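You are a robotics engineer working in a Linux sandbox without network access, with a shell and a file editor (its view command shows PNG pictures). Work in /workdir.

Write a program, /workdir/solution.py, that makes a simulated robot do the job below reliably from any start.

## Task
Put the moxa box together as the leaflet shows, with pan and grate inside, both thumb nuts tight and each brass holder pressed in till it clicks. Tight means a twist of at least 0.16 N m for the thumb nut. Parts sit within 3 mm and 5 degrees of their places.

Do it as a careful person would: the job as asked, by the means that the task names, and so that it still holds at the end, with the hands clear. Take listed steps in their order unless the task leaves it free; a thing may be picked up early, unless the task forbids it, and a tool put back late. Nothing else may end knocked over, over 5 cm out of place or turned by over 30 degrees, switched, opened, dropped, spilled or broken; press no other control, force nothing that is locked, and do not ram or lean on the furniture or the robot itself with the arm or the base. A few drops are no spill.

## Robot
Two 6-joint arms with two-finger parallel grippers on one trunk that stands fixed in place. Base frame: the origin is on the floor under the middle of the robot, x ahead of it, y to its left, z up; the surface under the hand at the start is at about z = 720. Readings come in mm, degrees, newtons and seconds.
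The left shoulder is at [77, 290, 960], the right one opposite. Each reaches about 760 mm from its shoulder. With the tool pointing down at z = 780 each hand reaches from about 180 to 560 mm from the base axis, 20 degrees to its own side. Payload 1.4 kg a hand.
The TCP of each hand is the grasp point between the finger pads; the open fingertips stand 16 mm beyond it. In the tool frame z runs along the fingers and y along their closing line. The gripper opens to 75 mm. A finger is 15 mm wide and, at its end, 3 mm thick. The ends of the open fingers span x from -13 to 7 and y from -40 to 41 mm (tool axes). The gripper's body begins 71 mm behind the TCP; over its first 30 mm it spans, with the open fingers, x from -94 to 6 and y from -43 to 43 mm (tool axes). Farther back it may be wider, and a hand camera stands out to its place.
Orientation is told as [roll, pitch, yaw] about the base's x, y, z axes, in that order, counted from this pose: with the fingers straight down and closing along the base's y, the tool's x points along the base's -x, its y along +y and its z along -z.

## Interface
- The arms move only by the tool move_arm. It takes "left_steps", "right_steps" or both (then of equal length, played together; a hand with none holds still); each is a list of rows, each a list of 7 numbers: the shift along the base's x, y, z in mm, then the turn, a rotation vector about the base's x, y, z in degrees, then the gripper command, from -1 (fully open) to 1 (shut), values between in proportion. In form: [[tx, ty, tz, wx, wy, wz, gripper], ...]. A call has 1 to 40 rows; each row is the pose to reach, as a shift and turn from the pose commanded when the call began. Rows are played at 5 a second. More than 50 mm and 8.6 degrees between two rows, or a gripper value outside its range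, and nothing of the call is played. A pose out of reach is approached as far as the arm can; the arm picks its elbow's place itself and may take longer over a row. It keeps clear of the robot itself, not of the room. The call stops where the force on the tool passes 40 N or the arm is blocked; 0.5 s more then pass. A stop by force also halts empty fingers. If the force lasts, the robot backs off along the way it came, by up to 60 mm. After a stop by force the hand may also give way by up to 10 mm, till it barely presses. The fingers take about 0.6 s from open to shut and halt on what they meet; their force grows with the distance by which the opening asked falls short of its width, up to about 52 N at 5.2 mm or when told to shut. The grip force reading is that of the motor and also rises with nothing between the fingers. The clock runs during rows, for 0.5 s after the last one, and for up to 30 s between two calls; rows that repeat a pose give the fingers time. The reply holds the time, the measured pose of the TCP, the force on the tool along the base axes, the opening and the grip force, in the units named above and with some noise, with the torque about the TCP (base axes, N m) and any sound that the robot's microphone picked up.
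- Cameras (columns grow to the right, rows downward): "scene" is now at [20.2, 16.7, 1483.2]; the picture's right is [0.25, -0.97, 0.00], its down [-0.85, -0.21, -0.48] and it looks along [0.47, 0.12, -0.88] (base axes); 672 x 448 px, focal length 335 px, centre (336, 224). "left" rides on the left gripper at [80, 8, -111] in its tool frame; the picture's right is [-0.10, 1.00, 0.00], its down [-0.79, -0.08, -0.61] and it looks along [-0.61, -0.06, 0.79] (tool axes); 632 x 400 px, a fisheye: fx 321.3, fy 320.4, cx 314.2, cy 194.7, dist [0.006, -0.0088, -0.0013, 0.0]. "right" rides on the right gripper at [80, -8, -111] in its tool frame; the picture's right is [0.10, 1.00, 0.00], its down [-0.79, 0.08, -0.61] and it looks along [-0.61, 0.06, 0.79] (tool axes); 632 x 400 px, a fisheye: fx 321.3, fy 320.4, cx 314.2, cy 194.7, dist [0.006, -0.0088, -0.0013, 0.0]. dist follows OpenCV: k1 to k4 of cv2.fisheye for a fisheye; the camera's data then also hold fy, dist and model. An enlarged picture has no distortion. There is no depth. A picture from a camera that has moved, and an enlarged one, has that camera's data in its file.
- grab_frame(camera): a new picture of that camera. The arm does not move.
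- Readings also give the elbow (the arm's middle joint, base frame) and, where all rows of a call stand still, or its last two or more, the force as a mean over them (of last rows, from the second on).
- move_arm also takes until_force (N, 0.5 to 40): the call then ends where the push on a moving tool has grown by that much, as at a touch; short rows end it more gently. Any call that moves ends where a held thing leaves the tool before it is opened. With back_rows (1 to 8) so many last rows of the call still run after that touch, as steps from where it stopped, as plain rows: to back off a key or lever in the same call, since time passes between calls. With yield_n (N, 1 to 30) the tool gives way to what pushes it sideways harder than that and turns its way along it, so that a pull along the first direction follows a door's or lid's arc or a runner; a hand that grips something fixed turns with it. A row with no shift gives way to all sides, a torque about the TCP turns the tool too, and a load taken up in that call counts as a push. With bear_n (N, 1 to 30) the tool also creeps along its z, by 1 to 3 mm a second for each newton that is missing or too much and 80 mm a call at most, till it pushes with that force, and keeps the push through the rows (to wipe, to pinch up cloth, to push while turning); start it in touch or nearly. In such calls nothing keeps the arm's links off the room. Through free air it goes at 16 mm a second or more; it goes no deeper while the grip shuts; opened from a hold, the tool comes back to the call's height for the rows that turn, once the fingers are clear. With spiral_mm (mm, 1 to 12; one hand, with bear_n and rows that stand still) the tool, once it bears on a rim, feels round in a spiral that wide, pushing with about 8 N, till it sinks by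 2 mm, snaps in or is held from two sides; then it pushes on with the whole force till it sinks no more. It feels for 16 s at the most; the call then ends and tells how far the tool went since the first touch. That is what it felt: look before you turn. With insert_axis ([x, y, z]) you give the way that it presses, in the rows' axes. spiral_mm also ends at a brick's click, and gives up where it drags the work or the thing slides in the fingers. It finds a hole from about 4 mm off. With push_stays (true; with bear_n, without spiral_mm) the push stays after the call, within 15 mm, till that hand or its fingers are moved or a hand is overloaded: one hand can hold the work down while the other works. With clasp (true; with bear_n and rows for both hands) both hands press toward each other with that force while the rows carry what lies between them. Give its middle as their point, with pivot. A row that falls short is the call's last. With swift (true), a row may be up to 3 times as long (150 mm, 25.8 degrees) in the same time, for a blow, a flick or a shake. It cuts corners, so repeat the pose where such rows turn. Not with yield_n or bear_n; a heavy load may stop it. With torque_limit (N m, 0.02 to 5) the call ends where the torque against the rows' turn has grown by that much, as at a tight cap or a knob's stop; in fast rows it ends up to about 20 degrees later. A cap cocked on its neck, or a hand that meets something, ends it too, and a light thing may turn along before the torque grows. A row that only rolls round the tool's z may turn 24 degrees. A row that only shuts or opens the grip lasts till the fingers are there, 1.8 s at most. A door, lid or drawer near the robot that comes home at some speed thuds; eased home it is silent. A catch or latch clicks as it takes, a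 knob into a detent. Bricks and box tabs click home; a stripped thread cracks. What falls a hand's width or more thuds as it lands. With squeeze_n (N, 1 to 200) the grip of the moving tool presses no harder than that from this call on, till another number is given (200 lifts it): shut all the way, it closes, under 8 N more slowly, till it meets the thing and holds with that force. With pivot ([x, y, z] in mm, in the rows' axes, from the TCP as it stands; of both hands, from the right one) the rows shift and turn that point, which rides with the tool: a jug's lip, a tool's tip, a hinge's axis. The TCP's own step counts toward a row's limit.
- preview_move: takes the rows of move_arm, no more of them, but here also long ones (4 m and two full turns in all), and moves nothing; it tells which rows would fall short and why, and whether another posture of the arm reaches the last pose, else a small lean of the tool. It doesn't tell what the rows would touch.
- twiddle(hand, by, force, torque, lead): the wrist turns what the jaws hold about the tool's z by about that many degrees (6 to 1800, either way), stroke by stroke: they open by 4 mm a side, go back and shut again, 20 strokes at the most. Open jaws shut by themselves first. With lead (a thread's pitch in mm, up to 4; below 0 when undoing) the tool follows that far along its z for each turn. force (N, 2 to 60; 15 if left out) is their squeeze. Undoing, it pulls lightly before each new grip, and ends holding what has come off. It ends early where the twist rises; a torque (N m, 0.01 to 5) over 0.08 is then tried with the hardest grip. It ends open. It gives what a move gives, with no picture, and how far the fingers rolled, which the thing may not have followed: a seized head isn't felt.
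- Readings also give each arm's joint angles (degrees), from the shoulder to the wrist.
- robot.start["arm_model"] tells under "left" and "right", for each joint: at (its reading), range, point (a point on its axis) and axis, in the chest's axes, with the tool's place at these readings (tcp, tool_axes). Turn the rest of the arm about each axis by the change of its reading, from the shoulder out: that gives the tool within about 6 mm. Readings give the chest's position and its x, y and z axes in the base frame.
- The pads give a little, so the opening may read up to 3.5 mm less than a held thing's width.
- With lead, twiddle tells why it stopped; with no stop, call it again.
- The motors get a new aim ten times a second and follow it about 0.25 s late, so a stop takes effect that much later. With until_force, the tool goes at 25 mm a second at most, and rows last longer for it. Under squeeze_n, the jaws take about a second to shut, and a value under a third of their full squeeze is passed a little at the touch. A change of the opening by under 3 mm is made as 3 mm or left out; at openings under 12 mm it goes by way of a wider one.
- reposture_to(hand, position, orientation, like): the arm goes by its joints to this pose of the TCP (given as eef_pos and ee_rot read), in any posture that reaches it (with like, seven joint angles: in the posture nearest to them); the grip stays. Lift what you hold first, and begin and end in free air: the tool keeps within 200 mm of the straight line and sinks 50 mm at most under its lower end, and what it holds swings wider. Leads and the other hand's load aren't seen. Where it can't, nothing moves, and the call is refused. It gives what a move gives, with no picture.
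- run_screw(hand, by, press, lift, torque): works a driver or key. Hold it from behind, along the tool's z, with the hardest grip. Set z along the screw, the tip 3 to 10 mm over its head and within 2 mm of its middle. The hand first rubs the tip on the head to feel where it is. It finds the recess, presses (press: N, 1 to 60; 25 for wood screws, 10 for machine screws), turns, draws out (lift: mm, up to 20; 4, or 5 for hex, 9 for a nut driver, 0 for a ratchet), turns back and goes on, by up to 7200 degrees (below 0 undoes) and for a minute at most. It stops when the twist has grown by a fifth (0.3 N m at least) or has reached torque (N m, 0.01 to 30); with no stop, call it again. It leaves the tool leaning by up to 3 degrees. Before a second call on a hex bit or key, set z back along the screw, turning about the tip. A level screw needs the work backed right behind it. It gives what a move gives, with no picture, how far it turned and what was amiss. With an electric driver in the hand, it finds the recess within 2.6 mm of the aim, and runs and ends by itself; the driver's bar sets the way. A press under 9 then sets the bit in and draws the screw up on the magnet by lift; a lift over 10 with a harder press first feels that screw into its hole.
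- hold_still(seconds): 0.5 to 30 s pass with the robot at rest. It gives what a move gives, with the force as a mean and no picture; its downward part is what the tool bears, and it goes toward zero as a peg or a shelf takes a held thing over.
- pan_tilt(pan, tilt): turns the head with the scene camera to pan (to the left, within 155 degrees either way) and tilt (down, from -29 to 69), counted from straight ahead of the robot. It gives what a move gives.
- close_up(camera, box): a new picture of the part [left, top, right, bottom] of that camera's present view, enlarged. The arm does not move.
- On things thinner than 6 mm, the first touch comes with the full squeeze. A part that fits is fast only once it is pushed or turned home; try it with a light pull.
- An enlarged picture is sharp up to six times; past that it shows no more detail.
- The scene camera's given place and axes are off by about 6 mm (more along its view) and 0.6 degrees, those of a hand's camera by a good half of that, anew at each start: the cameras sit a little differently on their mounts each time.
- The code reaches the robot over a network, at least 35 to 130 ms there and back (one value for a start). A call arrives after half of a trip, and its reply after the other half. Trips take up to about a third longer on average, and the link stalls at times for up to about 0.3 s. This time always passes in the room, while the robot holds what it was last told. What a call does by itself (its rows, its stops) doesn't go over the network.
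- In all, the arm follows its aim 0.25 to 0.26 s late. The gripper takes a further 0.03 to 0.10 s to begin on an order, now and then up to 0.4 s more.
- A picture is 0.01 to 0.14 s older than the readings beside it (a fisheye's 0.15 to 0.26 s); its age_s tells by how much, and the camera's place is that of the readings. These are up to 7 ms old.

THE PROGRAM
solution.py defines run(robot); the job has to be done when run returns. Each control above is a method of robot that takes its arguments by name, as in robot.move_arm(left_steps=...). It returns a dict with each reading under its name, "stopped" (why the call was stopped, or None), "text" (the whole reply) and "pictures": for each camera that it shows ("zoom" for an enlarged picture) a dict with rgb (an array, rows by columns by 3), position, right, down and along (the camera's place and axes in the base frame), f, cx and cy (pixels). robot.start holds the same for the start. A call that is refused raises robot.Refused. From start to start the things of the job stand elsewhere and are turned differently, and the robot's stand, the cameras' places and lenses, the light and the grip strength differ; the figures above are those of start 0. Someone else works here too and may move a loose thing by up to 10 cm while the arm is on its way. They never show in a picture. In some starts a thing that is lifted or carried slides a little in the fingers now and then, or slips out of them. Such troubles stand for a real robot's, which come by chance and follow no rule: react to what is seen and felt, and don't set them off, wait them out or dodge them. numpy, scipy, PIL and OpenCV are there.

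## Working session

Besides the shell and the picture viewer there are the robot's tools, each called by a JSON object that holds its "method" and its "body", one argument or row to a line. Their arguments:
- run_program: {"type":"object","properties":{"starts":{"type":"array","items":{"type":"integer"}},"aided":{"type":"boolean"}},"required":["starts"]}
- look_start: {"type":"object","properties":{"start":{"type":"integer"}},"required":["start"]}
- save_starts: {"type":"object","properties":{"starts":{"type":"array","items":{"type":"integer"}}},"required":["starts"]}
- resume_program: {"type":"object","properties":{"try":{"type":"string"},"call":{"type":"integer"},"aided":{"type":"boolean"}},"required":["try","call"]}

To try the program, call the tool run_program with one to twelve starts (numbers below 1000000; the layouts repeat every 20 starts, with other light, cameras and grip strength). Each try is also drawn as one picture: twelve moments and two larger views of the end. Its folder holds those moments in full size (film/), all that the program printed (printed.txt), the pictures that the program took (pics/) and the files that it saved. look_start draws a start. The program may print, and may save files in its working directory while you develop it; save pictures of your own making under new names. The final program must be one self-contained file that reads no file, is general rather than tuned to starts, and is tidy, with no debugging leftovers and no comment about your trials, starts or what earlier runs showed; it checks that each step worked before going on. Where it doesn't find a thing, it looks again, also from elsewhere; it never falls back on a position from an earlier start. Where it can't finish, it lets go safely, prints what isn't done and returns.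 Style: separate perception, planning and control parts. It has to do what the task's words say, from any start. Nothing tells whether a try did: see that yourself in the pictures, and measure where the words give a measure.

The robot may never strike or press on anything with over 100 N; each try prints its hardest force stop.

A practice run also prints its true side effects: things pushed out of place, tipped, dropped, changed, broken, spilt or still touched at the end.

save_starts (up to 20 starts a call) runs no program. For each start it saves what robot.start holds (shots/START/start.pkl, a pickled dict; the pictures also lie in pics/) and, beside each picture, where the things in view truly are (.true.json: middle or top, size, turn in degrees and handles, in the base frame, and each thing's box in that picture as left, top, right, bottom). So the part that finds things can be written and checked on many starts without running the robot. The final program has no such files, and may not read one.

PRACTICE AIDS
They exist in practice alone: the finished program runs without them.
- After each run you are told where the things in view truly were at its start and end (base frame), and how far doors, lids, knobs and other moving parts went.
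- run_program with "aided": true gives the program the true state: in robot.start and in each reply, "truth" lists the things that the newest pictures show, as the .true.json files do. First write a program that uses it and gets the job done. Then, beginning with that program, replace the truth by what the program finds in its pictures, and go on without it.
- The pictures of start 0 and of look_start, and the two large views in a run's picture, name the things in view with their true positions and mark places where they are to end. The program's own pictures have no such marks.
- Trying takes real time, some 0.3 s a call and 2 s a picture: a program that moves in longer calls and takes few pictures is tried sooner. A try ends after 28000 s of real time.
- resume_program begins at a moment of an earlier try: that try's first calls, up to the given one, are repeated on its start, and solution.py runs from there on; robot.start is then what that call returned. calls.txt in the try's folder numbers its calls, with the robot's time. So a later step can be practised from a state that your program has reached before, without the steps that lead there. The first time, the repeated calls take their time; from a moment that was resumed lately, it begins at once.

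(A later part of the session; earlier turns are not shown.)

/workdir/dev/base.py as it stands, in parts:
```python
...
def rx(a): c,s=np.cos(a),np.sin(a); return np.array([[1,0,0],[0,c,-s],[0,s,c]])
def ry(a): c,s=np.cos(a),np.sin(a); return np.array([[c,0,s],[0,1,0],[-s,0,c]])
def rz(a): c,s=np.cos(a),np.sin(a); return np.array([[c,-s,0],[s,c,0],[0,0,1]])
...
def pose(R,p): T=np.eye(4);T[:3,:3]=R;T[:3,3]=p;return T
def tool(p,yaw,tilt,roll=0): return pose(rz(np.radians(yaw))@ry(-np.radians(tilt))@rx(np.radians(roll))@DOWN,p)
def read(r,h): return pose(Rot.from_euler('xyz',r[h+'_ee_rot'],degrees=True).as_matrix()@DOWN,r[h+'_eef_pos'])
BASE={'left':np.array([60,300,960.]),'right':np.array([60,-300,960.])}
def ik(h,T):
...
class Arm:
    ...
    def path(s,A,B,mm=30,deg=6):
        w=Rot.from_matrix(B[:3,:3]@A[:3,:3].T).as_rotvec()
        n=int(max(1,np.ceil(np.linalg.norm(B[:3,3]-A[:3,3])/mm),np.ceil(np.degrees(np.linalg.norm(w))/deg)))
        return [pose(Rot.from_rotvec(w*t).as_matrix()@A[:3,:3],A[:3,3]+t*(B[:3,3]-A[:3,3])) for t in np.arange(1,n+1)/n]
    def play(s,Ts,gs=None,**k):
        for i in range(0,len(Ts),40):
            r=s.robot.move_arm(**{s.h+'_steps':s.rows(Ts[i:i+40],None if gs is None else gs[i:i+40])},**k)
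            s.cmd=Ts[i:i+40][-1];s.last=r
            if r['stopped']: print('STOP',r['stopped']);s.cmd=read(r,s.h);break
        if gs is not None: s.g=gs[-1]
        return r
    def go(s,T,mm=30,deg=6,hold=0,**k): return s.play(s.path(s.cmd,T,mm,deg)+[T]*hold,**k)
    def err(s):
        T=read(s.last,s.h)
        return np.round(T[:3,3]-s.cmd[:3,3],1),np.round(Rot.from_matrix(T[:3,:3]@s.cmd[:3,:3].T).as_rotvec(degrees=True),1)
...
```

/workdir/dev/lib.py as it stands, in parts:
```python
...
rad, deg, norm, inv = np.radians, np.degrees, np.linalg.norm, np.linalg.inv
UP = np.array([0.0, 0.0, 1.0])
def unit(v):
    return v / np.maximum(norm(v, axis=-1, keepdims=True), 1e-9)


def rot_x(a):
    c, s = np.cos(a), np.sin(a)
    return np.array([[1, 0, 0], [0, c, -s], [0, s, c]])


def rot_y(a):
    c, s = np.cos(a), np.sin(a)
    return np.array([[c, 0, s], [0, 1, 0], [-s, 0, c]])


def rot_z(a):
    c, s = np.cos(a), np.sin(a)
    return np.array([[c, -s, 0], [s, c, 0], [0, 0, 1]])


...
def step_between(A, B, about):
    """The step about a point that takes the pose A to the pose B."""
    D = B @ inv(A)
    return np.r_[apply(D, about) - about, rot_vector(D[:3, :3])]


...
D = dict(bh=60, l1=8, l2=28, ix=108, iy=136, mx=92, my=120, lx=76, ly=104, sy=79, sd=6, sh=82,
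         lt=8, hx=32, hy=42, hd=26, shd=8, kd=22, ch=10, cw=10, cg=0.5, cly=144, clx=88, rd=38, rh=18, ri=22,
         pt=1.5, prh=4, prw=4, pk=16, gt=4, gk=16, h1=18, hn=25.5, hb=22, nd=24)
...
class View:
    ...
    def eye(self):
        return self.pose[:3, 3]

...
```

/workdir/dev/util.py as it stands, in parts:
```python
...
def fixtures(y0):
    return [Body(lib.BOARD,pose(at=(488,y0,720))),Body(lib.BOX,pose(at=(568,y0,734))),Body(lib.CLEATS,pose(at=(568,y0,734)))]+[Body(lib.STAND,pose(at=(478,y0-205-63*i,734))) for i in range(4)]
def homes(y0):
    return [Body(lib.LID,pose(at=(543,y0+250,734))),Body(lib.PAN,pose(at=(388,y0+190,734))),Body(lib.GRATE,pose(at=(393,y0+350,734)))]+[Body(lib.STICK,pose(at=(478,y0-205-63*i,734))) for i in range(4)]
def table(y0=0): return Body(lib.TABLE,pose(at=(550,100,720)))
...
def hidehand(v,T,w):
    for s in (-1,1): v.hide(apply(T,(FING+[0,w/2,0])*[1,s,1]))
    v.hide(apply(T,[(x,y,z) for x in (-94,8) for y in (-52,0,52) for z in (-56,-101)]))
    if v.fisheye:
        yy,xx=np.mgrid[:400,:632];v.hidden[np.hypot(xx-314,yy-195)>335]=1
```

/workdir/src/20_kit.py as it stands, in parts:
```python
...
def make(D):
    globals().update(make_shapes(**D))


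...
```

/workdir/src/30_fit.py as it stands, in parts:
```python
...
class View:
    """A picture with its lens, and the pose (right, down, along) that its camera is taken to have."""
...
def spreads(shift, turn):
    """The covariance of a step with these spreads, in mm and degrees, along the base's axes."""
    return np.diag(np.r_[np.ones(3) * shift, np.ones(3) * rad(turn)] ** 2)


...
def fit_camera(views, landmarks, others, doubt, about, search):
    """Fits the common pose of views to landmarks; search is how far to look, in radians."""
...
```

View /workdir/v/a.png

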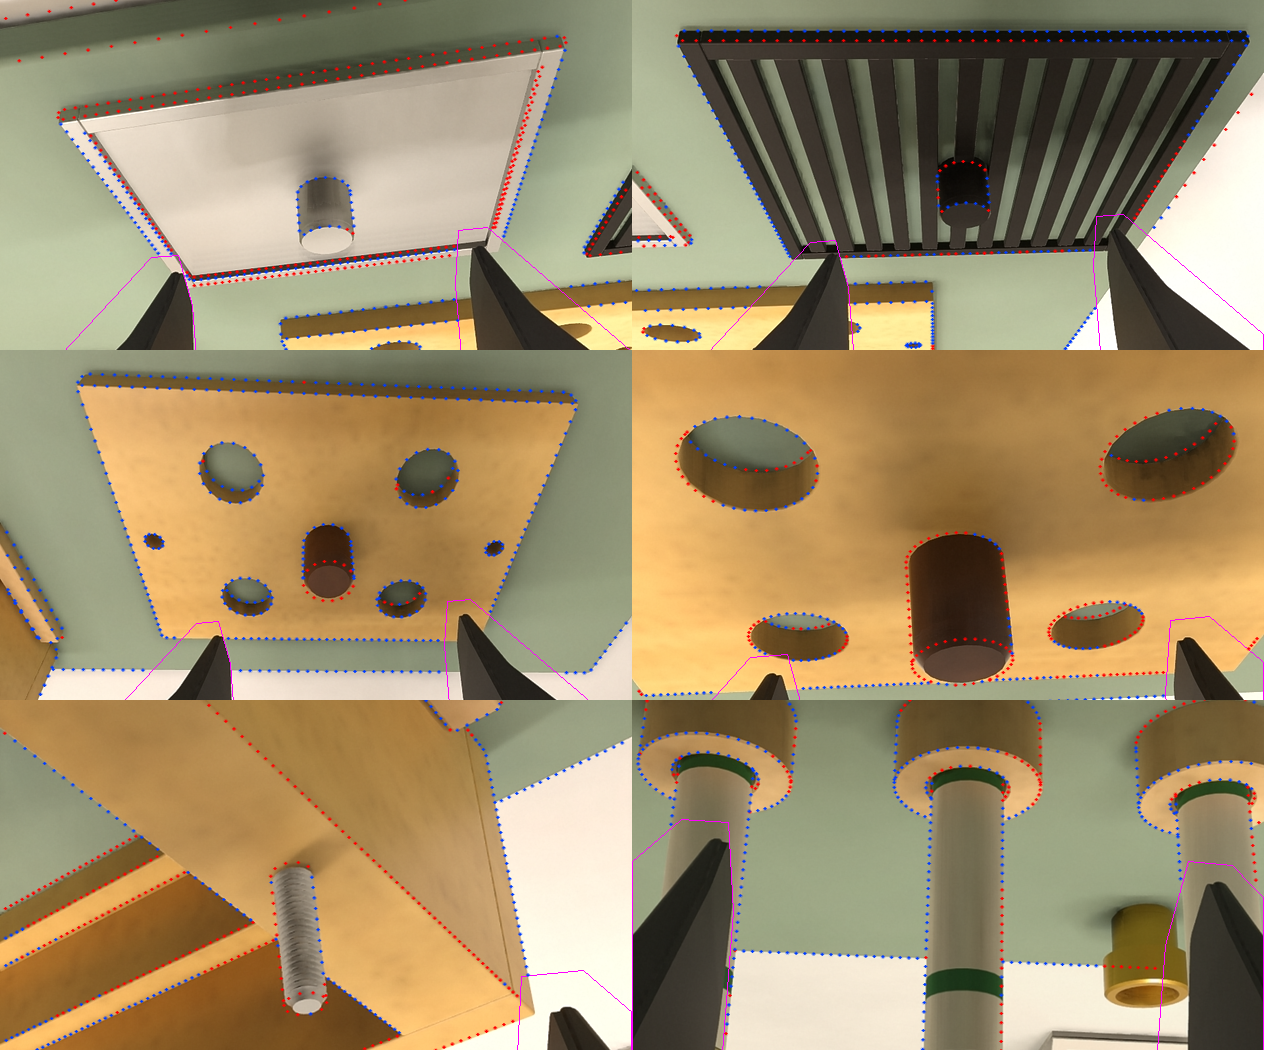

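```bash
cd /workdir; cat > dev/t6.py <<'EOF'
from util import *
import base
lib.D.update(bh=60,ix=108,iy=136,mx=92,my=120,lx=76,ly=104,sy=79,sd=6,sh=82,lt=10,hx=33,hy=40,hd=25.5,shd=8,kd=22,ch=8,cly=144,clx=92,rd=37,rh=18,ri=21,pt=1.5,prh=3,prw=4,pk=16,gt=3,gk=16);lib.make(lib.D)
sets=[]
for k,r,f in pickle.load(open('runs/005_start0/log.pkl','rb'))[3:18]: sets.append(('left',r,f['pictures']['left']))
for n,h,r,p,z in pickle.load(open('runs/006_start0/log.pkl','rb')):
    if h!='scene': sets.append((h,r,p))
B=fixtures(150)+homes(150)
out=[]
for h,r,p in sets:
    v=View(p);T=base.read(r,h);hidehand(v,T,75);tcp=T[:3,3]
    fit_camera([v],B,[table()],spreads(10,4),tcp,0.1)
    F=fit_camera([v],B,[table()],spreads(10,4),tcp,0.02)
    out.append((h,T,v.given,v.pose,F.information,r))
pickle.dump(out,open('dev/obs.pkl','wb'))
EOF
python3 dev/t6.py; cat > dev/t7.py <<'EOF'
from util import *
import base
out=pickle.load(open('dev/obs.pkl','rb'))
def chain(h,q):
    q=rad(q);s=1 if h=='right' else -1
    R1=rot_z(s*q[0]);p1=base.BASE[h];p2=p1+R1@[20,0,0];R2=R1@rot_y(q[1]);p3=p2+R2@[0,0,264];R3=R2@rot_y(q[2]-np.pi/2);p4=p3+R3@[245,0,60]
    R4=R3@rot_y(q[3]);p5=p4+R4@[74,0,0];R5=R4@rot_z(-s*(q[4]-np.pi/2));R6=R5@rot_x(s*q[5]);tcp=p5+R6@[166.3,0,-44]
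    return np.array([p1,p2,p3,p4,p5,p5]),np.array([R1[:,2],R1[:,1],R1[:,1],R1[:,1],R4[:,2],R5[:,0]]),tcp,R6
for h,T,G,P,I,r in out:
    q=base.ik(h,T)[0];pts,ax,tcp,R6=chain(h,q)
    J=np.r_[np.cross(ax,tcp-pts).T,ax.T]
    s=step_between(G,P,tcp)
    C=inv(T)@G
    sd=np.sqrt(np.diag(inv(J.T@I@J)))
    print(h[0],np.round(q),'dq',deg(np.linalg.solve(J,s)),'sd',deg(sd).max().round(2),'cam',C[:3,3].round(1))
EOF
python3 dev/t7.py
```

```text
l [19. 41. 60. 70. 93. 19.] dq [-0.14 -0.8   0.89  0.17 -0.33  2.28] sd 0.4 cam [  81.     7.3 -110.8]
l [19. 32. 85. 34. 92.  3.] dq [-0.36 -0.7   1.02  0.14  0.03  2.55] sd 0.2 cam [  81.2    7.1 -110.8]
l [17. 38. 85. 22. 91.  1.] dq [-0.25 -0.57  0.9   0.21  0.02  2.6 ] sd 0.13 cam [  81.3    6.8 -110.9]
l [ 20.  35.  87.  28.  74. -25.] dq [ 0.3  -0.47  0.62  0.57 -0.09  2.76] sd 0.17 cam [  81.4    6.9 -110.7]
l [ 15.  30.  93.  31. 114.  39.] dq [-0.7  -0.23  0.1   0.77  0.18  2.22] sd 0.14 cam [  81.4    6.9 -111. ]
l [  7.  36.  75.  60.  72. -61.] dq [ 0.19 -0.19 -0.35  1.27 -0.36  2.79] sd 0.25 cam [  81.4    7.3 -110.8]
l [ 29.  37.  73.  67. 110.  79.] dq [-0.81  0.57 -1.    1.18  0.6   1.62] sd 0.22 cam [  81.7    7.  -110.9]
l [ 27.  15. 122.  17. 103.  24.] dq [-0.76 -0.38  0.44  0.27  0.44  2.27] sd 0.17 cam [  81.4    7.  -110.9]
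l [ 24.  26. 102.  51.  90.  24.] dq [-0.68 -0.61  0.34  0.12  0.28  1.92] sd 0.24 cam [  81.4    6.9 -111. ]
l [ 41.  30.  96.  45.  87. -18.] dq [-0.02  0.1  -0.53  1.24  0.35  2.24] sd 0.24 cam [  81.4    7.  -110.7]
l [ -5.  10. 126.  20.  88.  -5.] dq [-0.35 -0.98  0.76  0.35 -0.24  2.21] sd 0.15 cam [  81.3    7.3 -111.2]
l [-24.  15. 117.  23.  88.  -4.] dq [-0.24 -1.02  0.97  0.33 -0.72  2.19] sd 0.14 cam [  81.3    7.  -110.9]
l [-11.  26. 103.  21.  90.  -0.] dq [-0.14 -0.88  1.03  0.22 -0.26  2.18] sd 0.16 cam [  81.1    7.  -111. ]
l [40. 32. 85. 28. 90.  0.] dq [-0.24 -0.82  1.67 -0.68  0.7   2.43] sd 0.22 cam [  81.6    7.1 -111. ]
l [18. 31. 86. 33. 91.  3.] dq [-0.25 -0.73  0.97  0.16  0.    2.6 ] sd 0.2 cam [  81.1    7.3 -111.1]
l [ 27.  10. 143.   4. 101.  25.] dq [-0.87 -0.1  -0.34  0.94  0.36  1.95] sd 0.18 cam [  81.6    6.9 -111. ]
l [ 16.  17. 140.  12.  62. -66.] dq [ 0.45 -0.11 -0.23  0.94 -0.21  2.97] sd 0.29 cam [  81.7    6.9 -111.1]
l [ 33.  26. 123.  42. 118. 116.] dq [-1.    1.06 -1.79  1.53  0.18  1.3 ] sd 0.17 cam [  81.3    6.8 -111. ]
l [ 29.  28. 115.  16. 105.  36.] dq [-0.73 -0.07 -0.01  0.56  0.46  2.16] sd 0.17 cam [  81.6    7.  -110.7]
l [ -6.  34. 104.  42.  90.  -6.] dq [-0.19 -0.99  0.7   0.14 -0.55  2.27] sd 0.17 cam [  81.4    7.3 -110.8]
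l [ -9.  14. 144.  -7.  86.  -7.] dq [-0.48 -0.58  0.57  0.21 -0.2   2.03] sd 0.1 cam [  81.3    7.  -111. ]
l [-35.  23. 127.   2.  78. -22.] dq [ 0.17 -0.6   1.04 -0.22 -0.97  2.11] sd 0.11 cam [  81.4    6.6 -111.3]
l [-35.  41.  88.  51.  90.  35.] dq [-0.53 -0.7   0.72  0.14 -0.84  2.11] sd 0.18 cam [  81.     6.9 -111.2]
l [-12.  45.  73.  47.  90.  -2.] dq [-0.1  -1.    1.2   0.17 -0.45  2.19] sd 0.23 cam [  81.3    7.1 -110.8]
l [-13.  36. 104.   7.  89.  -2.] dq [-0.23 -0.5   0.63  0.39  0.05  2.26] sd 0.12 cam [  81.7    5.7 -110.7]
l [  6.  35.  90.  26.  79. -21.] dq [ 0.2  -0.67  0.83  0.26 -0.28  2.63] sd 0.16 cam [  81.4    7.1 -111. ]
l [15. 39. 83. 33. 88. -4.] dq [-0.09 -0.64  0.82  0.22 -0.18  2.61] sd 0.15 cam [  81.5    6.9 -110.7]
r [ -7.  24. 119.  32.  89.  -7.] dq [-1.36 -1.3   0.21  0.82  1.64  1.03] sd 0.27 cam [  80.5   -7.2 -111.3]
r [ -9.  12. 149. -10.  86.  -8.] dq [-2.07 -1.69  0.3   1.28  2.48  0.43] sd 0.24 cam [  80.8   -6.7 -112. ]
r [ 52.  26. 121.  12. 103.  30.] dq [-1.19 -1.21  1.73 -0.5   1.74  0.83] sd 0.21 cam [  80.9   -7.3 -111.6]
r [ 55.  40.  96.  44.  90. -45.] dq [-1.58 -0.16  1.24 -1.38  1.35  0.44] sd 0.18 cam [  80.5   -7.1 -111.5]
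r [42. 53. 66. 42. 91.  2.] dq [-0.75 -1.21  2.24 -0.72  1.37  1.27] sd 0.18 cam [  80.9   -7.1 -111.6]
r [31. 32. 90. 39. 93. 10.] dq [-0.87 -1.25  1.63 -0.45  1.45  1.29] sd 0.17 cam [  80.5   -7.4 -111.8]
r [ 32.  18. 124.   8. 108.  27.] dq [-1.02 -1.4   1.28  0.12  1.77  1.19] sd 0.18 cam [  80.6   -7.2 -111.5]
```

```bash
cd /workdir; cat > dev/t8.py <<'EOF'
from util import *
import base
out=[o for o in pickle.load(open('dev/obs.pkl','rb')) if o[0]=='left']
def chain(h,q):
    q=rad(q);s=1 if h=='right' else -1
    R1=rot_z(s*q[0]);p1=base.BASE[h];p2=p1+R1@[20,0,0];R2=R1@rot_y(q[1]);p3=p2+R2@[0,0,264];R3=R2@rot_y(q[2]-np.pi/2);p4=p3+R3@[245,0,60]
    R4=R3@rot_y(q[3]);p5=p4+R4@[74,0,0];R5=R4@rot_z(-s*(q[4]-np.pi/2));R6=R5@rot_x(s*q[5]);tcp=p5+R6@[166.3,0,-44]
    return np.array([p1,p2,p3,p4,p5,p5]),np.array([R1[:,2],R1[:,1],R1[:,1],R1[:,1],R4[:,2],R5[:,0]]),tcp,R6
def feats(h,T,qprev,use):
    q=base.ik(h,T)[0];pts,ax,tcp,R6=chain(h,q)
    J=np.r_[np.cross(ax,tcp-pts).T,ax.T]
    coms=[(pts[1]+pts[2])/2,(pts[2]+pts[3])/2,(pts[3]+pts[4])/2,pts[4],pts[4]+R6@[70,0,0]];ms=[1.3,1.0,.4,.4,.8]
    tau=np.array([sum(m*9.8e-3*np.cross(c-pts[j],-UP)@ax[j] for k,(c,m) in enumerate(zip(coms,ms)) if k+1>=j) for j in range(6)])
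    R=T[:3,:3];cam=T[:3,3]+R@[80,8,-111]
    F={'off':(J,rad(2)),'mt':(np.r_[R,np.zeros((3,3))],3),'mr':(np.r_[np.cross(R.T,tcp-cam).T,R],rad(.4)),
       'sag':((J*tau)[:,1:5],rad(.3)),'dir':(J*np.sign(q-qprev)*[-1,1,1,1,1,-1],rad(.3)),'gain':(J*rad(q-[10,30,100,30,90,0]),.01),'base':(np.eye(6)[:,:3],3.),
       'tsign':((J*np.tanh(tau/.02))[:,3:],rad(.3))}
    return np.hstack([F[k][0]*F[k][1] for k in use]),q,[(k,F[k][0].shape[1],F[k][1]) for k in use],tau
for use in (['off','mt','mr'],['off','mt','mr','sag'],['off','mt','mr','dir'],['off','mt','mr','gain'],['off','mt','mr','base'],['off','mt','mr','sag','tsign'],['off','mt','mr','sag','dir'],['off','mt','mr','sag','dir','gain']):
    A=[];b=[];W=[];qp=np.array([29,13,92,75,90,29.])
    for h,T,G,P,I,r in out:
        F,qp,names,tau=feats(h,T,qp,use);A.append(F)
        G0=T@pose(np.array([[-.098,.995,0],[-.787,-.078,-.612],[-.609,-.06,.791]]).T,[81.4,7,-110.9])
        b.append(step_between(G,P,T[:3,3]));W.append(inv(inv(I)+spreads(.3,.08)))
    H=np.eye(A[0].shape[1])+sum(a.T@w@a for a,w in zip(A,W));x=np.linalg.solve(H,sum(a.T@w@y for a,w,y in zip(A,W,b)))
    res=np.array([y-a@x for a,y in zip(A,b)])*[1,1,1,57.3,57.3,57.3]
    print(use,res.std(0));i=0;s=''
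    for k,n,sc in names: s+=f'  {k} {x[i:i+n]*sc*(1 if k in ("mt","base") else 57.3)}';i+=n
    print(s)
    if use==['off','mt','mr','sag']: keep=res
print(keep)
EOF
python3 dev/t8.py
```

```text
['off', 'mt', 'mr'] [0.77 1.25 0.66 0.31 0.25 0.18]
  off [ 0.03  0.58 -0.9   0.95 -0.16  2.42]  mt [ 3.98 -1.48 -2.81]  mr [ 0.09 -0.27  0.16]
['off', 'mt', 'mr', 'sag'] [0.71 1.17 0.63 0.32 0.21 0.18]
  off [ 0.02  0.42 -1.03  0.88 -0.19  2.42]  mt [ 3.95 -1.35 -2.04]  mr [ 0.04 -0.28  0.16]  sag [-0.    0.04  0.25 -0.24]
['off', 'mt', 'mr', 'dir'] [0.68 1.2  0.65 0.3  0.23 0.15]
  off [ 0.03  0.53 -0.92  1.04 -0.14  2.41]  mt [ 4.01 -1.37 -2.39]  mr [ 0.11 -0.31  0.16]  dir [-0.09  0.02  0.03 -0.02 -0.07 -0.05]
['off', 'mt', 'mr', 'gain'] [0.64 0.88 0.64 0.31 0.23 0.2 ]
  off [-0.02  0.55 -0.81  0.82 -0.15  2.39]  mt [ 3.99 -1.06 -3.07]  mr [ 0.08 -0.24  0.15]  gain [ 0.34 -0.4  -0.27 -0.26  0.1   0.1 ]
['off', 'mt', 'mr', 'base'] [0.55 0.73 0.74 0.29 0.24 0.18]
  off [ 0.17  0.01 -0.42  1.11 -0.11  2.57]  mt [ 3.62 -0.63 -4.56]  mr [ 0.2  -0.33  0.14]  base [ 2.63 -2.43 -3.37]
['off', 'mt', 'mr', 'sag', 'tsign'] [0.73 1.16 0.63 0.31 0.2  0.19]
  off [ 0.01  0.48 -1.01  0.78 -0.19  2.42]  mt [ 3.96 -1.29 -2.38]  mr [ 0.03 -0.24  0.16]  sag [-0.    0.04  0.11  0.08]  tsign [ 0.11 -0.09  0.  ]
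['off', 'mt', 'mr', 'sag', 'dir'] [0.6  1.08 0.6  0.31 0.2  0.16]
  off [ 0.    0.39 -1.05  0.89 -0.19  2.41]  mt [ 4.02 -1.17 -1.77]  mr [ 0.04 -0.28  0.15]  sag [-0.    0.04  0.31 -0.62]  dir [-0.1   0.02 -0.   -0.01 -0.1  -0.06]
['off', 'mt', 'mr', 'sag', 'dir', 'gain'] [0.56 0.79 0.6  0.31 0.2  0.18]
  off [-0.03  0.24 -0.83  0.76 -0.15  2.38]  mt [ 4.11 -0.89 -2.44]  mr [ 0.07 -0.25  0.14]  sag [ 0.03 -0.01  0.34 -0.13]  dir [-0.09  0.02 -0.01 -0.01 -0.08 -0.03]  gain [ 0.3  -0.38 -0.07  0.04  0.21  0.12]
[[ 0.51  0.91 -0.26 -0.25  0.05  0.11]
 [-0.19 -0.44 -0.32  0.2  -0.03 -0.22]
 [ 0.24  0.05  0.13  0.23  0.03 -0.14]
 [ 1.41  2.12 -0.02  0.42  0.06  0.23]
 [-0.77 -0.7   0.6  -0.01  0.06 -0.26]
 [ 0.43 -1.85  1.13  0.19  0.18 -0.04]
 [-0.37  0.36 -1.18  0.37 -0.21  0.14]
 [-0.2   0.13 -0.64  0.22 -0.25 -0.22]
 [ 0.36 -0.2  -1.47  0.22 -0.48 -0.04]
 [ 2.33  0.09 -0.93  0.82 -0.    0.39]
 [-0.33 -1.21  0.19 -0.11 -0.24 -0.03]
 [-0.46 -2.43  0.02 -0.5  -0.31 -0.12]
 [-0.94 -0.17  0.57 -0.21 -0.08  0.17]
 [ 1.5   1.42 -1.22  0.34 -0.65  0.41]
 [ 0.24  0.25  0.11  0.18 -0.09 -0.17]
 [ 1.11 -0.4  -0.21  0.18 -0.02 -0.1 ]
 [ 0.2  -1.03 -0.14  0.37 -0.1   0.12]
 [-0.32 -0.34 -0.43  0.13 -0.32  0.04]
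 [ 0.21  0.44 -0.58  0.27 -0.13 -0.14]
 [ 0.42 -1.01  0.15 -0.25 -0.35  0.1 ]
 [ 0.18 -1.95  0.12 -0.17 -0.14  0.  ]
 [ 0.   -2.07 -0.37 -0.55 -0.48  0.23]
 [ 0.01 -2.97 -0.7  -0.6  -0.49 -0.09]
 [-0.25 -0.45  0.73 -0.3  -0.01  0.2 ]
 [ 0.01  0.05  0.6   0.05  0.14  0.18]
 [ 0.84  1.34  0.69  0.11 -0.05  0.14]
 [ 0.82  0.32  0.17  0.09 -0.01 -0.12]]
```

```bash
cd /workdir; python3 - <<'EOF'
s=open('dev/t8.py').read()
s=s.replace("       'tsign':","""       'brot':(np.r_[np.cross(np.eye(3),tcp-pts[0]).T,np.eye(3)][:,:2],rad(.5)),
       'len':(np.r_[np.array([unit(pts[2]-pts[1]),unit(pts[3]-pts[2]),R[:,2],ax[1]]).T,np.zeros((3,4))],1.5),
       'twist':(np.array([np.r_[np.cross(a,tcp-p),a] for a,p in [(np.cross(ax[1],ax[0]),pts[1]),(unit(pts[2]-pts[1]),pts[2]),(unit(pts[3]-pts[2]),pts[3]),(np.cross(ax[3],ax[4]),pts[4]),(np.cross(ax[4],ax[5]),pts[4])]]).T,rad(.3)),
       'tsign':""")
s=s.replace("for use in (['off','mt','mr'],","B=['off','mt','mr','brot']\nfor use in (B,B+['base'],B+['len'],B+['twist'],B+['sag'],B+['dir'],B+['gain'],B+['base','sag'],B+['base','sag','dir'],B+['base','sag','dir','len','twist']):#")
s=s.replace("use==['off','mt','mr','sag']","use==B+['base','sag']").replace('("mt","base")','("mt","base","len")')
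open('dev/t8.py','w').write(s)
EOF
python3 dev/t8.py
```

```text
['off', 'mt', 'mr', 'brot'] [0.7  1.04 0.43 0.14 0.22 0.17]
  off [ 0.04  1.53 -0.78  0.7  -0.3   2.41]  mt [ 4.13 -1.31 -3.  ]  mr [ 0.04 -0.13  0.16]  brot [-0.04 -1.03]
['off', 'mt', 'mr', 'brot', 'base'] [0.42 0.74 0.41 0.12 0.2  0.18]
  off [ 0.26  1.11 -0.79  1.08 -0.31  2.59]  mt [ 3.06 -0.72 -5.  ]  mr [ 0.18 -0.15  0.14]  brot [ 0.06 -0.97]  base [ 0.34 -2.52 -4.33]
['off', 'mt', 'mr', 'brot', 'len'] [0.76 0.76 0.41 0.13 0.2  0.17]
  off [ 0.39  1.63 -0.95  0.74 -0.22  2.72]  mt [ 3.37 -1.03 -3.41]  mr [ 0.25 -0.12  0.16]  brot [-0.04 -1.02]  len [-1.63  0.   -0.85 -3.03]
['off', 'mt', 'mr', 'brot', 'twist'] [0.7  1.   0.43 0.14 0.22 0.16]
  off [ 0.07  1.56 -0.82  0.94 -0.28  2.3 ]  mt [ 3.98 -1.26 -3.15]  mr [ 0.   -0.1   0.15]  brot [-0.03 -1.03]  twist [-0.07 -0.05  0.03  0.11 -0.26]
['off', 'mt', 'mr', 'brot', 'sag'] [0.65 0.93 0.41 0.14 0.18 0.17]
  off [ 0.03  1.36 -0.97  0.74 -0.32  2.41]  mt [ 3.92 -1.2  -1.67]  mr [ 0.01 -0.27  0.15]  brot [-0.05 -1.07]  sag [0.   0.05 0.31 0.71]
['off', 'mt', 'mr', 'brot', 'dir'] [0.63 1.   0.42 0.13 0.2  0.14]
  off [ 0.03  1.47 -0.78  0.76 -0.27  2.41]  mt [ 4.15 -1.2  -2.65]  mr [ 0.06 -0.15  0.15]  brot [-0.05 -1.02]  dir [-0.08 -0.    0.03 -0.01 -0.04 -0.05]
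['off', 'mt', 'mr', 'brot', 'gain'] [0.66 0.93 0.43 0.13 0.2  0.16]
  off [ 0.02  1.35 -0.67  0.78 -0.28  2.41]  mt [ 3.88 -1.18 -2.34]  mr [ 0.03 -0.25  0.15]  brot [-0.06 -0.98]  gain [ 0.1  -0.42 -0.35 -0.38 -0.37  0.05]
['off', 'mt', 'mr', 'brot', 'base', 'sag'] [0.41 0.69 0.36 0.13 0.16 0.17]
  off [ 0.26  0.5  -0.7   1.12 -0.31  2.6 ]  mt [ 3.19 -0.63 -3.19]  mr [ 0.18 -0.25  0.14]  brot [ 0.06 -0.94]  base [ 0.71 -2.67 -3.77]  sag [0.03 0.01 0.24 0.59]
['off', 'mt', 'mr', 'brot', 'base', 'sag', 'dir'] [0.39 0.65 0.35 0.12 0.15 0.14]
  off [ 0.25  0.55 -0.76  1.1  -0.29  2.58]  mt [ 3.28 -0.58 -2.81]  mr [ 0.18 -0.25  0.13]  brot [ 0.05 -0.93]  base [ 0.48 -2.52 -3.28]  sag [0.03 0.02 0.25 0.38]  dir [-0.07 -0.    0.   -0.02 -0.05 -0.05]
['off', 'mt', 'mr', 'brot', 'base', 'sag', 'dir', 'len', 'twist'] [0.34 0.58 0.36 0.11 0.15 0.14]
  off [ 0.33  0.68 -0.86  1.26 -0.24  2.49]  mt [ 3.18 -0.43 -2.4 ]  mr [ 0.2  -0.25  0.12]  brot [ 0.05 -0.93]  base [ 0.42 -2.25 -3.76]  sag [0.02 0.03 0.22 0.32]  dir [-0.07 -0.    0.   -0.02 -0.05 -0.04]  len [ 0.44 -0.16 -0.6  -1.54]  twist [-0.09  0.08 -0.03  0.28 -0.13]
[[ 0.2   0.86 -0.27 -0.35  0.09  0.07]
 [-0.48 -0.76 -0.47  0.01  0.04 -0.2 ]
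 [-0.19 -0.58 -0.04  0.03  0.08 -0.11]
 [ 0.41  1.44  0.14  0.07  0.16  0.19]
 [-0.22 -0.45  0.27 -0.01  0.13 -0.17]
 [ 0.1  -1.43  0.63  0.01  0.2  -0.09]
 [-0.15  0.23 -0.8   0.2  -0.11  0.11]
 [-0.66 -0.15 -0.3   0.03 -0.09 -0.16]
 [-0.67 -0.41 -1.    0.07 -0.35 -0.13]
 [ 0.35 -0.2   0.38  0.31  0.15  0.34]
 [-0.09 -0.17 -0.08  0.05 -0.05 -0.03]
 [ 0.28 -0.57 -0.04 -0.1  -0.03 -0.12]
 [-0.25  0.72 -0.02  0.02  0.06  0.19]
 [-0.01  0.66  0.36 -0.19 -0.45  0.44]
 [-0.03 -0.07 -0.04 -0.01 -0.01 -0.15]
 [ 0.26 -0.73  0.47 -0.    0.17 -0.07]
 [-1.18 -0.94  0.41 -0.01  0.09  0.06]
 [-0.17 -0.45  0.04 -0.07 -0.19 -0.07]
 [-0.63 -0.32 -0.14  0.07 -0.02 -0.11]
 [ 0.01  0.19 -0.11  0.04 -0.26  0.01]
 [ 0.17 -0.64  0.09 -0.    0.05  0.  ]
 [ 0.25  0.58  0.01 -0.09 -0.19  0.2 ]
 [ 0.66 -0.56 -0.48  0.   -0.08 -0.18]
 [ 0.08  0.4   0.2   0.03  0.07  0.17]
 [ 0.47  1.02  0.09  0.3   0.25  0.2 ]
 [ 0.53  1.12  0.15  0.01 -0.    0.11]
 [ 0.23 -0.13 -0.07 -0.06  0.03 -0.13]]
```

```bash
cd /workdir
cat >> dev/base.py <<'EOF'
def chain(h,q):
    q=np.radians(q);s=1 if h=='right' else -1
    R1=rz(s*q[0]);p1=BASE[h];p2=p1+R1@[20,0,0];R2=R1@ry(q[1]);p3=p2+R2@[0,0,264];R3=R2@ry(q[2]-np.pi/2);p4=p3+R3@[245,0,60]
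    R4=R3@ry(q[3]);p5=p4+R4@[74,0,0];R5=R4@rz(-s*(q[4]-np.pi/2));R6=R5@rx(s*q[5]);tcp=p5+R6@[166.3,0,-44]
    pts=np.array([p1,p2,p3,p4,p5,p5]);ax=np.array([s*R1[:,2],R1[:,1],R1[:,1],R1[:,1],-s*R4[:,2],s*R5[:,0]])
    return pose(R6@R0,tcp),np.r_[np.cross(ax,tcp-pts).T,ax.T]
EOF
cat > solution.py <<'EOF'
import sys,os,time; sys.path.insert(0,'/workdir/dev')
from base import *
np.set_printoptions(precision=2,suppress=True,linewidth=170)
def run(robot):
    log=[]
    L=Arm(robot,'left');L.g=1
    T0=tool([540,170,880],-15,33)
    L.go(T0,mm=45,deg=8,hold=1)
    q0=ik('left',T0)[0]
    def rec(n):
        r=L.last;q=ik('left',read(r,'left'))[0];qc=ik('left',L.cmd)[0]
        J=chain('left',q)[1];tau=J.T@np.r_[np.array(r['left_contact_force'])/1000,r['left_wrist_torque']]
        log.append((n,qc,q,tau,r));print(n,'cmd',qc-q0,'got',q-q0,'tau',tau,r['left_contact_force'])
    sg=np.array([1,1,-1,1,1,1])
    for a in [0.2,0.4,0.6,0.8,1.2,1.6,1.4,1.2,1.0,0.8,0.6,0.4,0.2,0,-0.4,-1.2,0,1,-1,0.5]:
        L.go(chain('left',q0+a*sg)[0]);rec('step')
    robot.hold_still(seconds=3);L.last=robot.hold_still(seconds=1);rec('wait')
    for k in range(3):
        L.play([chain('left',q0+k*.5+a*sg)[0] for a in (1,-.8,.6,-.45,.3,-.2,.1,0)]);rec('dither')
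    L.go(tool([480,260,860],-5,30),mm=45)
    T0=tool([455,262,775],-5,30);L.go(T0);q0=ik('left',T0)[0]
    for d in (15,25,35,45,60,75,90,60,30,0):
        T=T0.copy();T[2,3]-=d;L.go(T,mm=8,hold=2);rec('press');print('     ',L.err())
    pickle.dump(log,open('log.pkl','wb'))
EOF
```

```text
(no output)
```

{"method": "run_program", "body": {
  "starts": [1,5,26]
}}

```text
start 1: the program ran to its end; ended at 51 s after 38 calls; force stops 3, the hardest at 40 N; side effects: none; picture: runs/007_start1/film.png
truly, at the start (base frame, mm): ash pan middle [388.0, 340.0, 743.0], turned -90.0 degrees; ember grate middle [393.0, 500.0, 743.0], turned -90.0 degrees; moxa box lid middle [543.0, 400.0, 752.0], turned -90.0 degrees; moxa stick middle [478.0, -55.0, 779.0], turned -90.0 degrees; moxa stick middle [478.0, -118.0, 779.0], turned -90.0 degrees; moxa stick middle [478.0, -181.0, 779.0], turned -90.0 degrees; moxa stick middle [478.0, -244.0, 779.0], turned -90.0 degrees; thumb nut middle [309.0, 262.0, 729.0], turned -103.0 degrees; thumb nut middle [440.0, 154.0, 743.0], turned 19.0 degrees; brass holder middle [297.0, 36.0, 734.0], turned -64.0 degrees; brass holder middle [575.0, 27.0, 750.0], turned -11.0 degrees; brass holder middle [575.0, -164.0, 750.0], turned -95.0 degrees; brass holder middle [343.0, -309.0, 734.0], turned 145.0 degrees; moxa box work board middle [488.0, 150.0, 736.0], turned -90.0 degrees; moxa box middle [568.0, 150.0, 775.0], turned -90.0 degrees
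truly, at the end (base frame, mm): ash pan middle [388.0, 340.0, 743.0], turned -90.0 degrees; ember grate middle [393.0, 500.0, 743.0], turned -90.0 degrees; moxa box lid middle [543.0, 400.0, 752.0], turned -90.0 degrees; moxa stick middle [478.0, -55.0, 779.0], turned -90.0 degrees; moxa stick middle [478.0, -118.0, 779.0], turned -90.0 degrees; moxa stick middle [478.0, -181.0, 779.0], turned -90.0 degrees; moxa stick middle [478.0, -244.0, 779.0], turned -90.0 degrees; thumb nut middle [309.0, 262.0, 729.0], turned -103.0 degrees; thumb nut middle [440.0, 154.0, 743.0], turned 19.0 degrees; brass holder middle [297.0, 36.0, 734.0], turned -64.0 degrees; brass holder middle [575.0, 27.0, 750.0], turned -11.0 degrees; brass holder middle [575.0, -164.0, 750.0], turned -95.0 degrees; brass holder middle [343.0, -309.0, 734.0], turned 145.0 degrees; moxa box work board middle [488.0, 150.0, 736.0], turned -90.0 degrees; moxa box middle [568.0, 150.0, 775.0], turned -90.0 degrees
  0.17  0.11] tau [-0.27 -0.45 -0.65 -0.31  0.12 -0.05] [1.3, 0.6, 0.6]
      (array([ 0.1, -1.2,  2.1]), array([ 0.1, -0.2, -0. ]))
press cmd [ 0.    4.45  0.75 -5.2   0.    0.  ] got [ 0.28  4.12  0.64 -4.95  0.19  0.15] tau [ 0.03 -0.09  0.09  0.07 -0.04  0.05] [-0.5, -0.1, 0.5]
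      (array([ 0.9, -1.6,  2.3]), array([ 0.1, -0.2, -0. ]))
press cmd [ 0.    6.32  0.88 -7.21  0.    0.  ] got [ 0.21  4.73  0.6  -6.33  0.16  0.09] tau [-0.08 -1.65 -0.35  0.05  0.04  0.  ] [-2.2, 0.4, 5.6]
      (array([ 4.5, -1.5, 10.4]), array([-0., -1., -0.]))
press cmd [ 0.    8.25  0.93 -9.18  0.    0.  ] got [ 0.17  5.35  0.6  -8.64  0.06  0.05] tau [ 0.21 -3.17 -0.95 -0.13 -0.12  0.05] [-3.4, -0.2, 10.1]
      (array([11.4, -2.2, 19.9]), array([-0.2, -2.7, -0.1]))
STOP stopped in row 4 (left hand): the force on the tool passed its limit at 40 N (the readings are from after the stop); the commanded pose is now the measured one
press cmd [ 0.24  5.78 -0.01 -9.67  0.11  0.1 ] got [ 0.24  5.78 -0.01 -9.67  0.11  0.1 ] tau [-0.15  0.16  0.47  0.21  0.08 -0.03] [-1.3, 0.5, 0.1]
      (array([0., 0., 0.]), array([0., 0., 0.]))
STOP stopped in row 7 (left hand): the force on the tool passed its limit at 40 N (the readings are from after the stop); the commanded pose is now the measured one
press cmd [  0.12   7.17  -0.15 -15.12  -0.02  -0.03] got [  0.12   7.17  -0.15 -15.12  -0.02  -0.03] tau [ 0.25 -0.15 -0.03 -0.   -0.08  0.03] [-0.3, -0.6, 0.5]
      (array([0., 0., 0.]), array([0., 0., 0.]))
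STOP stopped in row 11 (left hand): the force on the tool passed its limit at 40 N (the readings are from after the stop); the commanded pose is now the measured one
press cmd [  0.05   9.45  -1.54 -20.31  -0.23  -0.11] got [  0.05   9.45  -1.54 -20.31  -0.23  -0.11] tau [ 0.28 -0.12 -0.08 -0.06 -0.11  0.04] [-0.1, -0.6, 0.2]
      (array([0., 0., 0.]), array([0., 0., 0.]))
press cmd [  0.    11.21   0.83 -12.04   0.     0.  ] got [  0.     9.53  -1.29 -19.23  -0.11  -0.06] tau [ 0.17 -3.43 -2.54 -1.25 -0.07  0.03] [1.3, -0.5, 7.2]
      (array([50.3, -5.2, 33.6]), array([ -1.1, -10.9,  -0.1]))
press cmd [ 0.    5.38  0.83 -6.21  0.    0.  ] got [ 0.02  5.65  0.25 -9.5  -0.    0.08] tau [ 0.01 -1.6  -1.78 -0.9  -0.    0.01] [2.5, -0.3, 2.5]
      (array([16.3, -1.8,  5.7]), array([-0.4, -3.6,  0. ]))
press cmd [0. 0. 0. 0. 0. 0.] got [0.12 0.78 0.78 0.14 0.04 0.11] tau [-0.02  0.14 -0.01 -0.07  0.01 -0.03] [0.3, 0.1, -0.7]
      (array([-8.9,  0.1, -8.6]), array([ 0.1,  1.7, -0. ]))

start 5: the program ran to its end; ended at 50 s after 38 calls; force stops 2, the hardest at 47 N; side effects: none; picture: runs/007_start5/film.png
truly, at the start (base frame, mm): ash pan middle [388.0, 340.0, 743.0], turned -90.0 degrees; ember grate middle [393.0, 500.0, 743.0], turned -90.0 degrees; moxa box lid middle [543.0, 400.0, 752.0], turned -90.0 degrees; moxa stick middle [478.0, -55.0, 779.0], turned -90.0 degrees; moxa stick middle [478.0, -118.0, 779.0], turned -90.0 degrees; moxa stick middle [478.0, -181.0, 779.0], turned -90.0 degrees; moxa stick middle [478.0, -244.0, 779.0], turned -90.0 degrees; thumb nut middle [358.0, 112.0, 743.0], turned 59.0 degrees; thumb nut middle [307.0, 172.0, 729.0], turned 169.0 degrees; brass holder middle [534.0, -2.0, 750.0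], turned -143.0 degrees; brass holder middle [413.0, -185.0, 750.0], turned 102.0 degrees; brass holder middle [292.0, -103.0, 736.0], turned -165.0 degrees; brass holder middle [300.0, -281.0, 736.0], turned -2.0 degrees; moxa box work board middle [488.0, 150.0, 736.0], turned -90.0 degrees; moxa box middle [568.0, 150.0, 775.0], turned -90.0 degrees
truly, at the end (base frame, mm): ash pan middle [388.0, 340.0, 743.0], turned -90.0 degrees; ember grate middle [393.0, 500.0, 743.0], turned -90.0 degrees; moxa box lid middle [543.0, 400.0, 752.0], turned -90.0 degrees; moxa stick middle [478.0, -55.0, 779.0], turned -90.0 degrees; moxa stick middle [478.0, -118.0, 779.0], turned -90.0 degrees; moxa stick middle [478.0, -181.0, 779.0], turned -90.0 degrees; moxa stick middle [478.0, -244.0, 779.0], turned -90.0 degrees; thumb nut middle [358.0, 112.0, 743.0], turned 59.0 degrees; thumb nut middle [307.0, 172.0, 729.0], turned 169.0 degrees; brass holder middle [534.0, -2.0, 750.0], turned -143.0 degrees; brass holder middle [413.0, -185.0, 750.0], turned 102.0 degrees; brass holder middle [292.0, -103.0, 736.0], turned -165.0 degrees; brass holder middle [300.0, -281.0, 736.0], turned -2.0 degrees; moxa box work board middle [488.0, 150.0, 736.0], turned -90.0 degrees; moxa box middle [568.0, 150.0, 775.0], turned -90.0 degrees
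1. 1. 1.] got [0.91 1.07 1.04 1.   1.05 0.97] tau [ 0.32  0.19  0.19  0.1  -0.12  0.04] [-0.4, -0.6, -0.3]
press cmd [ 0.    2.63  0.52 -3.14  0.    0.  ] got [-0.04  2.62 -0.12 -2.5   0.08 -0.03] tau [-0.17 -0.21 -0.12 -0.03  0.11  0.01] [0.0, 0.3, 0.6]
      (array([2.2, 0.3, 1.8]), array([ 0.1, -0. ,  0.1]))
press cmd [ 0.    4.45  0.75 -5.2   0.    0.  ] got [-0.02  4.35  0.34 -4.69  0.09 -0.02] tau [ 0.09 -0.32 -0.37 -0.16 -0.02 -0.03] [0.6, -0.2, 0.6]
      (array([1.4, 0.3, 1.6]), array([ 0.1, -0. ,  0.1]))
press cmd [ 0.    6.32  0.88 -7.21  0.    0.  ] got [-0.02  4.8   0.53 -5.63  0.09 -0.02] tau [-0.17 -1.61  0.06  0.29  0.11 -0.06] [-3.4, 0.8, 6.2]
      (array([2.1, 0.2, 9.2]), array([ 0.1, -0.3,  0.1]))
press cmd [ 0.    8.25  0.93 -9.18  0.    0.  ] got [-0.04  4.95  0.46 -5.71  0.08 -0.03] tau [-0.26 -4.24  0.    0.71  0.13 -0.02] [-8.5, 1.4, 16.2]
      (array([ 2.4,  0.3, 18.6]), array([ 0.1, -0.3,  0.1]))
press cmd [  0.    11.21   0.83 -12.04   0.     0.  ] got [-0.03  5.15  0.59 -6.25  0.09 -0.03] tau [ 0.18 -8.41 -1.01  0.75 -0.05  0.03] [-13.6, 0.8, 30.2]
      (array([ 2.8,  0.2, 32.5]), array([ 0. , -0.5,  0.1]))
STOP stopped in row 2 (left hand): the force on the tool passed its limit at 41 N (the readings are from after the stop); the commanded pose is now the measured one
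press cmd [-0.05  4.8  -0.02 -4.28  0.27 -0.04] got [-0.05  4.8  -0.02 -4.28  0.27 -0.04] tau [-0.18 -1.37 -0.23  0.13  0.11  0.01] [-1.9, 0.5, 4.9]
      (array([0., 0., 0.]), array([0., 0., 0.]))
STOP stopped in row 7 (left hand): the force on the tool passed its limit at 47 N (the readings are from after the stop); the commanded pose is now the measured one
press cmd [ 0.08  5.42 -0.66 -5.15  0.49 -0.02] got [ 0.08  5.42 -0.66 -5.15  0.49 -0.02] tau [-0.04 -1.73 -0.79 -0.21  0.01 -0.01] [-0.9, 0.2, 5.0]
      (array([0., 0., 0.]), array([0., 0., 0.]))
press cmd [  0.    11.21   0.83 -12.04   0.     0.  ] got [ 0.01  5.82  0.63 -9.05  0.38  0.08] tau [-0.08 -8.41 -0.6   0.78  0.1  -0.04] [-15.0, 1.6, 30.4]
      (array([11.2, -0.1, 32.2]), array([ 0. , -2.6,  0.3]))
press cmd [ 0.    5.38  0.83 -6.21  0.    0.  ] got [-0.01  5.41  0.74 -8.85  0.37  0.07] tau [-0.12 -1.41 -0.72 -0.25  0.08 -0.01] [-0.5, 0.3, 3.9]
      (array([11.1,  0. ,  4.2]), array([ 0. , -2.7,  0.3]))
press cmd [0. 0. 0. 0. 0. 0.] got [ 0.05  1.26  0.65 -1.5   0.37  0.13] tau [-0.17  0.33  0.27  0.13  0.08 -0.  ] [-0.1, 0.4, -0.7]
      (array([-2.8,  0.9, -8.9]), array([0.3, 0.4, 0.2]))

start 26: the program ran to its end; ended at 47 s after 38 calls; force stops 2, the hardest at 40 N; side effects: none; picture: runs/007_start26/film.png
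truly, at the start (base frame, mm): ash pan middle [388.0, 340.0, 743.0], turned -90.0 degrees; ember grate middle [393.0, 500.0, 743.0], turned -90.0 degrees; moxa box lid middle [543.0, 400.0, 752.0], turned -90.0 degrees; moxa stick middle [478.0, -55.0, 779.0], turned -90.0 degrees; moxa stick middle [478.0, -118.0, 779.0], turned -90.0 degrees; moxa stick middle [478.0, -181.0, 779.0], turned -90.0 degrees; moxa stick middle [478.0, -244.0, 779.0], turned -90.0 degrees; thumb nut middle [361.0, 232.0, 743.0], turned 101.0 degrees; thumb nut middle [363.0, 153.0, 743.0], turned -171.0 degrees; brass holder middle [347.0, 25.0, 750.0], turned -117.0 degrees; brass holder middle [330.0, -220.0, 750.0], turned 43.0 degrees; brass holder middle [293.0, -156.0, 736.0], turned -56.0 degrees; brass holder middle [333.0, -336.0, 734.0], turned -57.0 degrees; moxa box work board middle [488.0, 150.0, 736.0], turned -90.0 degrees; moxa box middle [568.0, 150.0, 775.0], turned -90.0 degrees
truly, at the end (base frame, mm): ash pan middle [388.0, 340.0, 743.0], turned -90.0 degrees; ember grate middle [393.0, 500.0, 743.0], turned -90.0 degrees; moxa box lid middle [543.0, 400.0, 752.0], turned -90.0 degrees; moxa stick middle [478.0, -55.0, 779.0], turned -90.0 degrees; moxa stick middle [478.0, -118.0, 779.0], turned -90.0 degrees; moxa stick middle [478.0, -181.0, 779.0], turned -90.0 degrees; moxa stick middle [478.0, -244.0, 779.0], turned -90.0 degrees; thumb nut middle [361.0, 232.0, 743.0], turned 101.0 degrees; thumb nut middle [363.0, 153.0, 743.0], turned -171.0 degrees; brass holder middle [347.0, 25.0, 750.0], turned -117.0 degrees; brass holder middle [330.0, -220.0, 750.0], turned 43.0 degrees; brass holder middle [293.0, -156.0, 736.0], turned -56.0 degrees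; brass holder middle [333.0, -336.0, 734.0], turned -57.0 degrees; moxa box work board middle [488.0, 150.0, 736.0], turned -90.0 degrees; moxa box middle [568.0, 150.0, 775.0], turned -90.0 degrees
6 0.91 1.06] tau [ 0.05  0.05 -0.05 -0.07 -0.01 -0.  ] [0.3, -0.2, -0.2]
press cmd [ 0.    2.63  0.52 -3.14  0.    0.  ] got [ 0.13  2.35  0.55 -3.1   0.16 -0.06] tau [ 0.    0.04  0.06  0.04  0.01 -0.  ] [-0.1, 0.0, 0.0]
      (array([ 0.5, -0.4,  1.6]), array([ 0.2, -0.2, -0.1]))
press cmd [ 0.    4.45  0.75 -5.2   0.    0.  ] got [ 0.05  4.23  0.7  -5.03  0.12 -0.13] tau [ 0.23 -0.28 -0.14 -0.04 -0.1   0.04] [-0.2, -0.6, 0.8]
      (array([0.5, 0.1, 1.4]), array([ 0.2, -0.1, -0.1]))
press cmd [ 0.    6.32  0.88 -7.21  0.    0.  ] got [ 0.12  5.39  0.98 -6.98  0.17 -0.07] tau [-0.17 -1.15 -0.48 -0.14  0.08 -0.02] [-0.7, 0.5, 3.4]
      (array([ 1.8, -0.5,  5.4]), array([ 0.1, -0.6, -0.1]))
press cmd [ 0.    8.25  0.93 -9.18  0.    0.  ] got [-0.01  5.83  0.82 -8.16  0.01 -0.18] tau [ 0.02 -2.05  0.32  0.47 -0.01  0.03] [-5.2, 0.4, 8.3]
      (array([ 6.1, -0.4, 14.9]), array([-0. , -1.5, -0.1]))
press cmd [  0.    11.21   0.83 -12.04   0.     0.  ] got [  0.03   6.92   0.76 -11.78   0.04  -0.16] tau [ 0.05 -4.79 -0.73  0.07 -0.02  0.  ] [-7.3, 0.6, 16.3]
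      (array([16.7, -1.6, 28.7]), array([-0.3, -4.1, -0.1]))
STOP stopped in row 3 (left hand): the force on the tool passed its limit at 40 N (the readings are from after the stop); the commanded pose is now the measured one
press cmd [  0.14   7.11   1.15 -13.96   0.01  -0.08] got [  0.14   7.11   1.15 -13.96   0.01  -0.08] tau [ 0.07 -0.81  0.01  0.08 -0.05  0.03] [-1.7, 0.0, 3.0]
      (array([0., 0., 0.]), array([0., 0., 0.]))
STOP stopped in row 8 (left hand): the force on the tool passed its limit at 40 N (the readings are from after the stop); the commanded pose is now the measured one
press cmd [  0.23   8.65  -0.57 -16.08   0.04   0.06] got [  0.23   8.65  -0.57 -16.08   0.04   0.06] tau [-0.4   0.05 -0.18 -0.1   0.17 -0.03] [0.8, 0.8, -0.5]
      (array([0., 0., 0.]), array([0., 0., 0.]))
press cmd [  0.    11.21   0.83 -12.04   0.     0.  ] got [  0.1    8.79  -0.16 -16.32   0.02   0.04] tau [ 0.16 -3.43 -1.22 -0.51 -0.08  0.05] [-3.1, -0.1, 9.8]
      (array([33.9, -4. , 27.9]), array([-0.8, -7.7, -0.1]))
press cmd [ 0.    5.38  0.83 -6.21  0.    0.  ] got [ 0.19  6.03  0.21 -7.84  0.11  0.16] tau [ 0.07 -0.58 -0.8  -0.42 -0.05  0.02] [1.4, -0.3, 0.6]
      (array([ 8.6, -2. ,  0.6]), array([-0.1, -1.6, -0. ]))
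press cmd [0. 0. 0. 0. 0. 0.] got [0.03 0.39 0.48 0.13 0.05 0.12] tau [-0.09  0.13  0.03 -0.02  0.05 -0.02] [0.2, 0.2, -0.5]
      (array([-5.3,  0.4, -4.8]), array([0.1, 1. , 0.1]))
```

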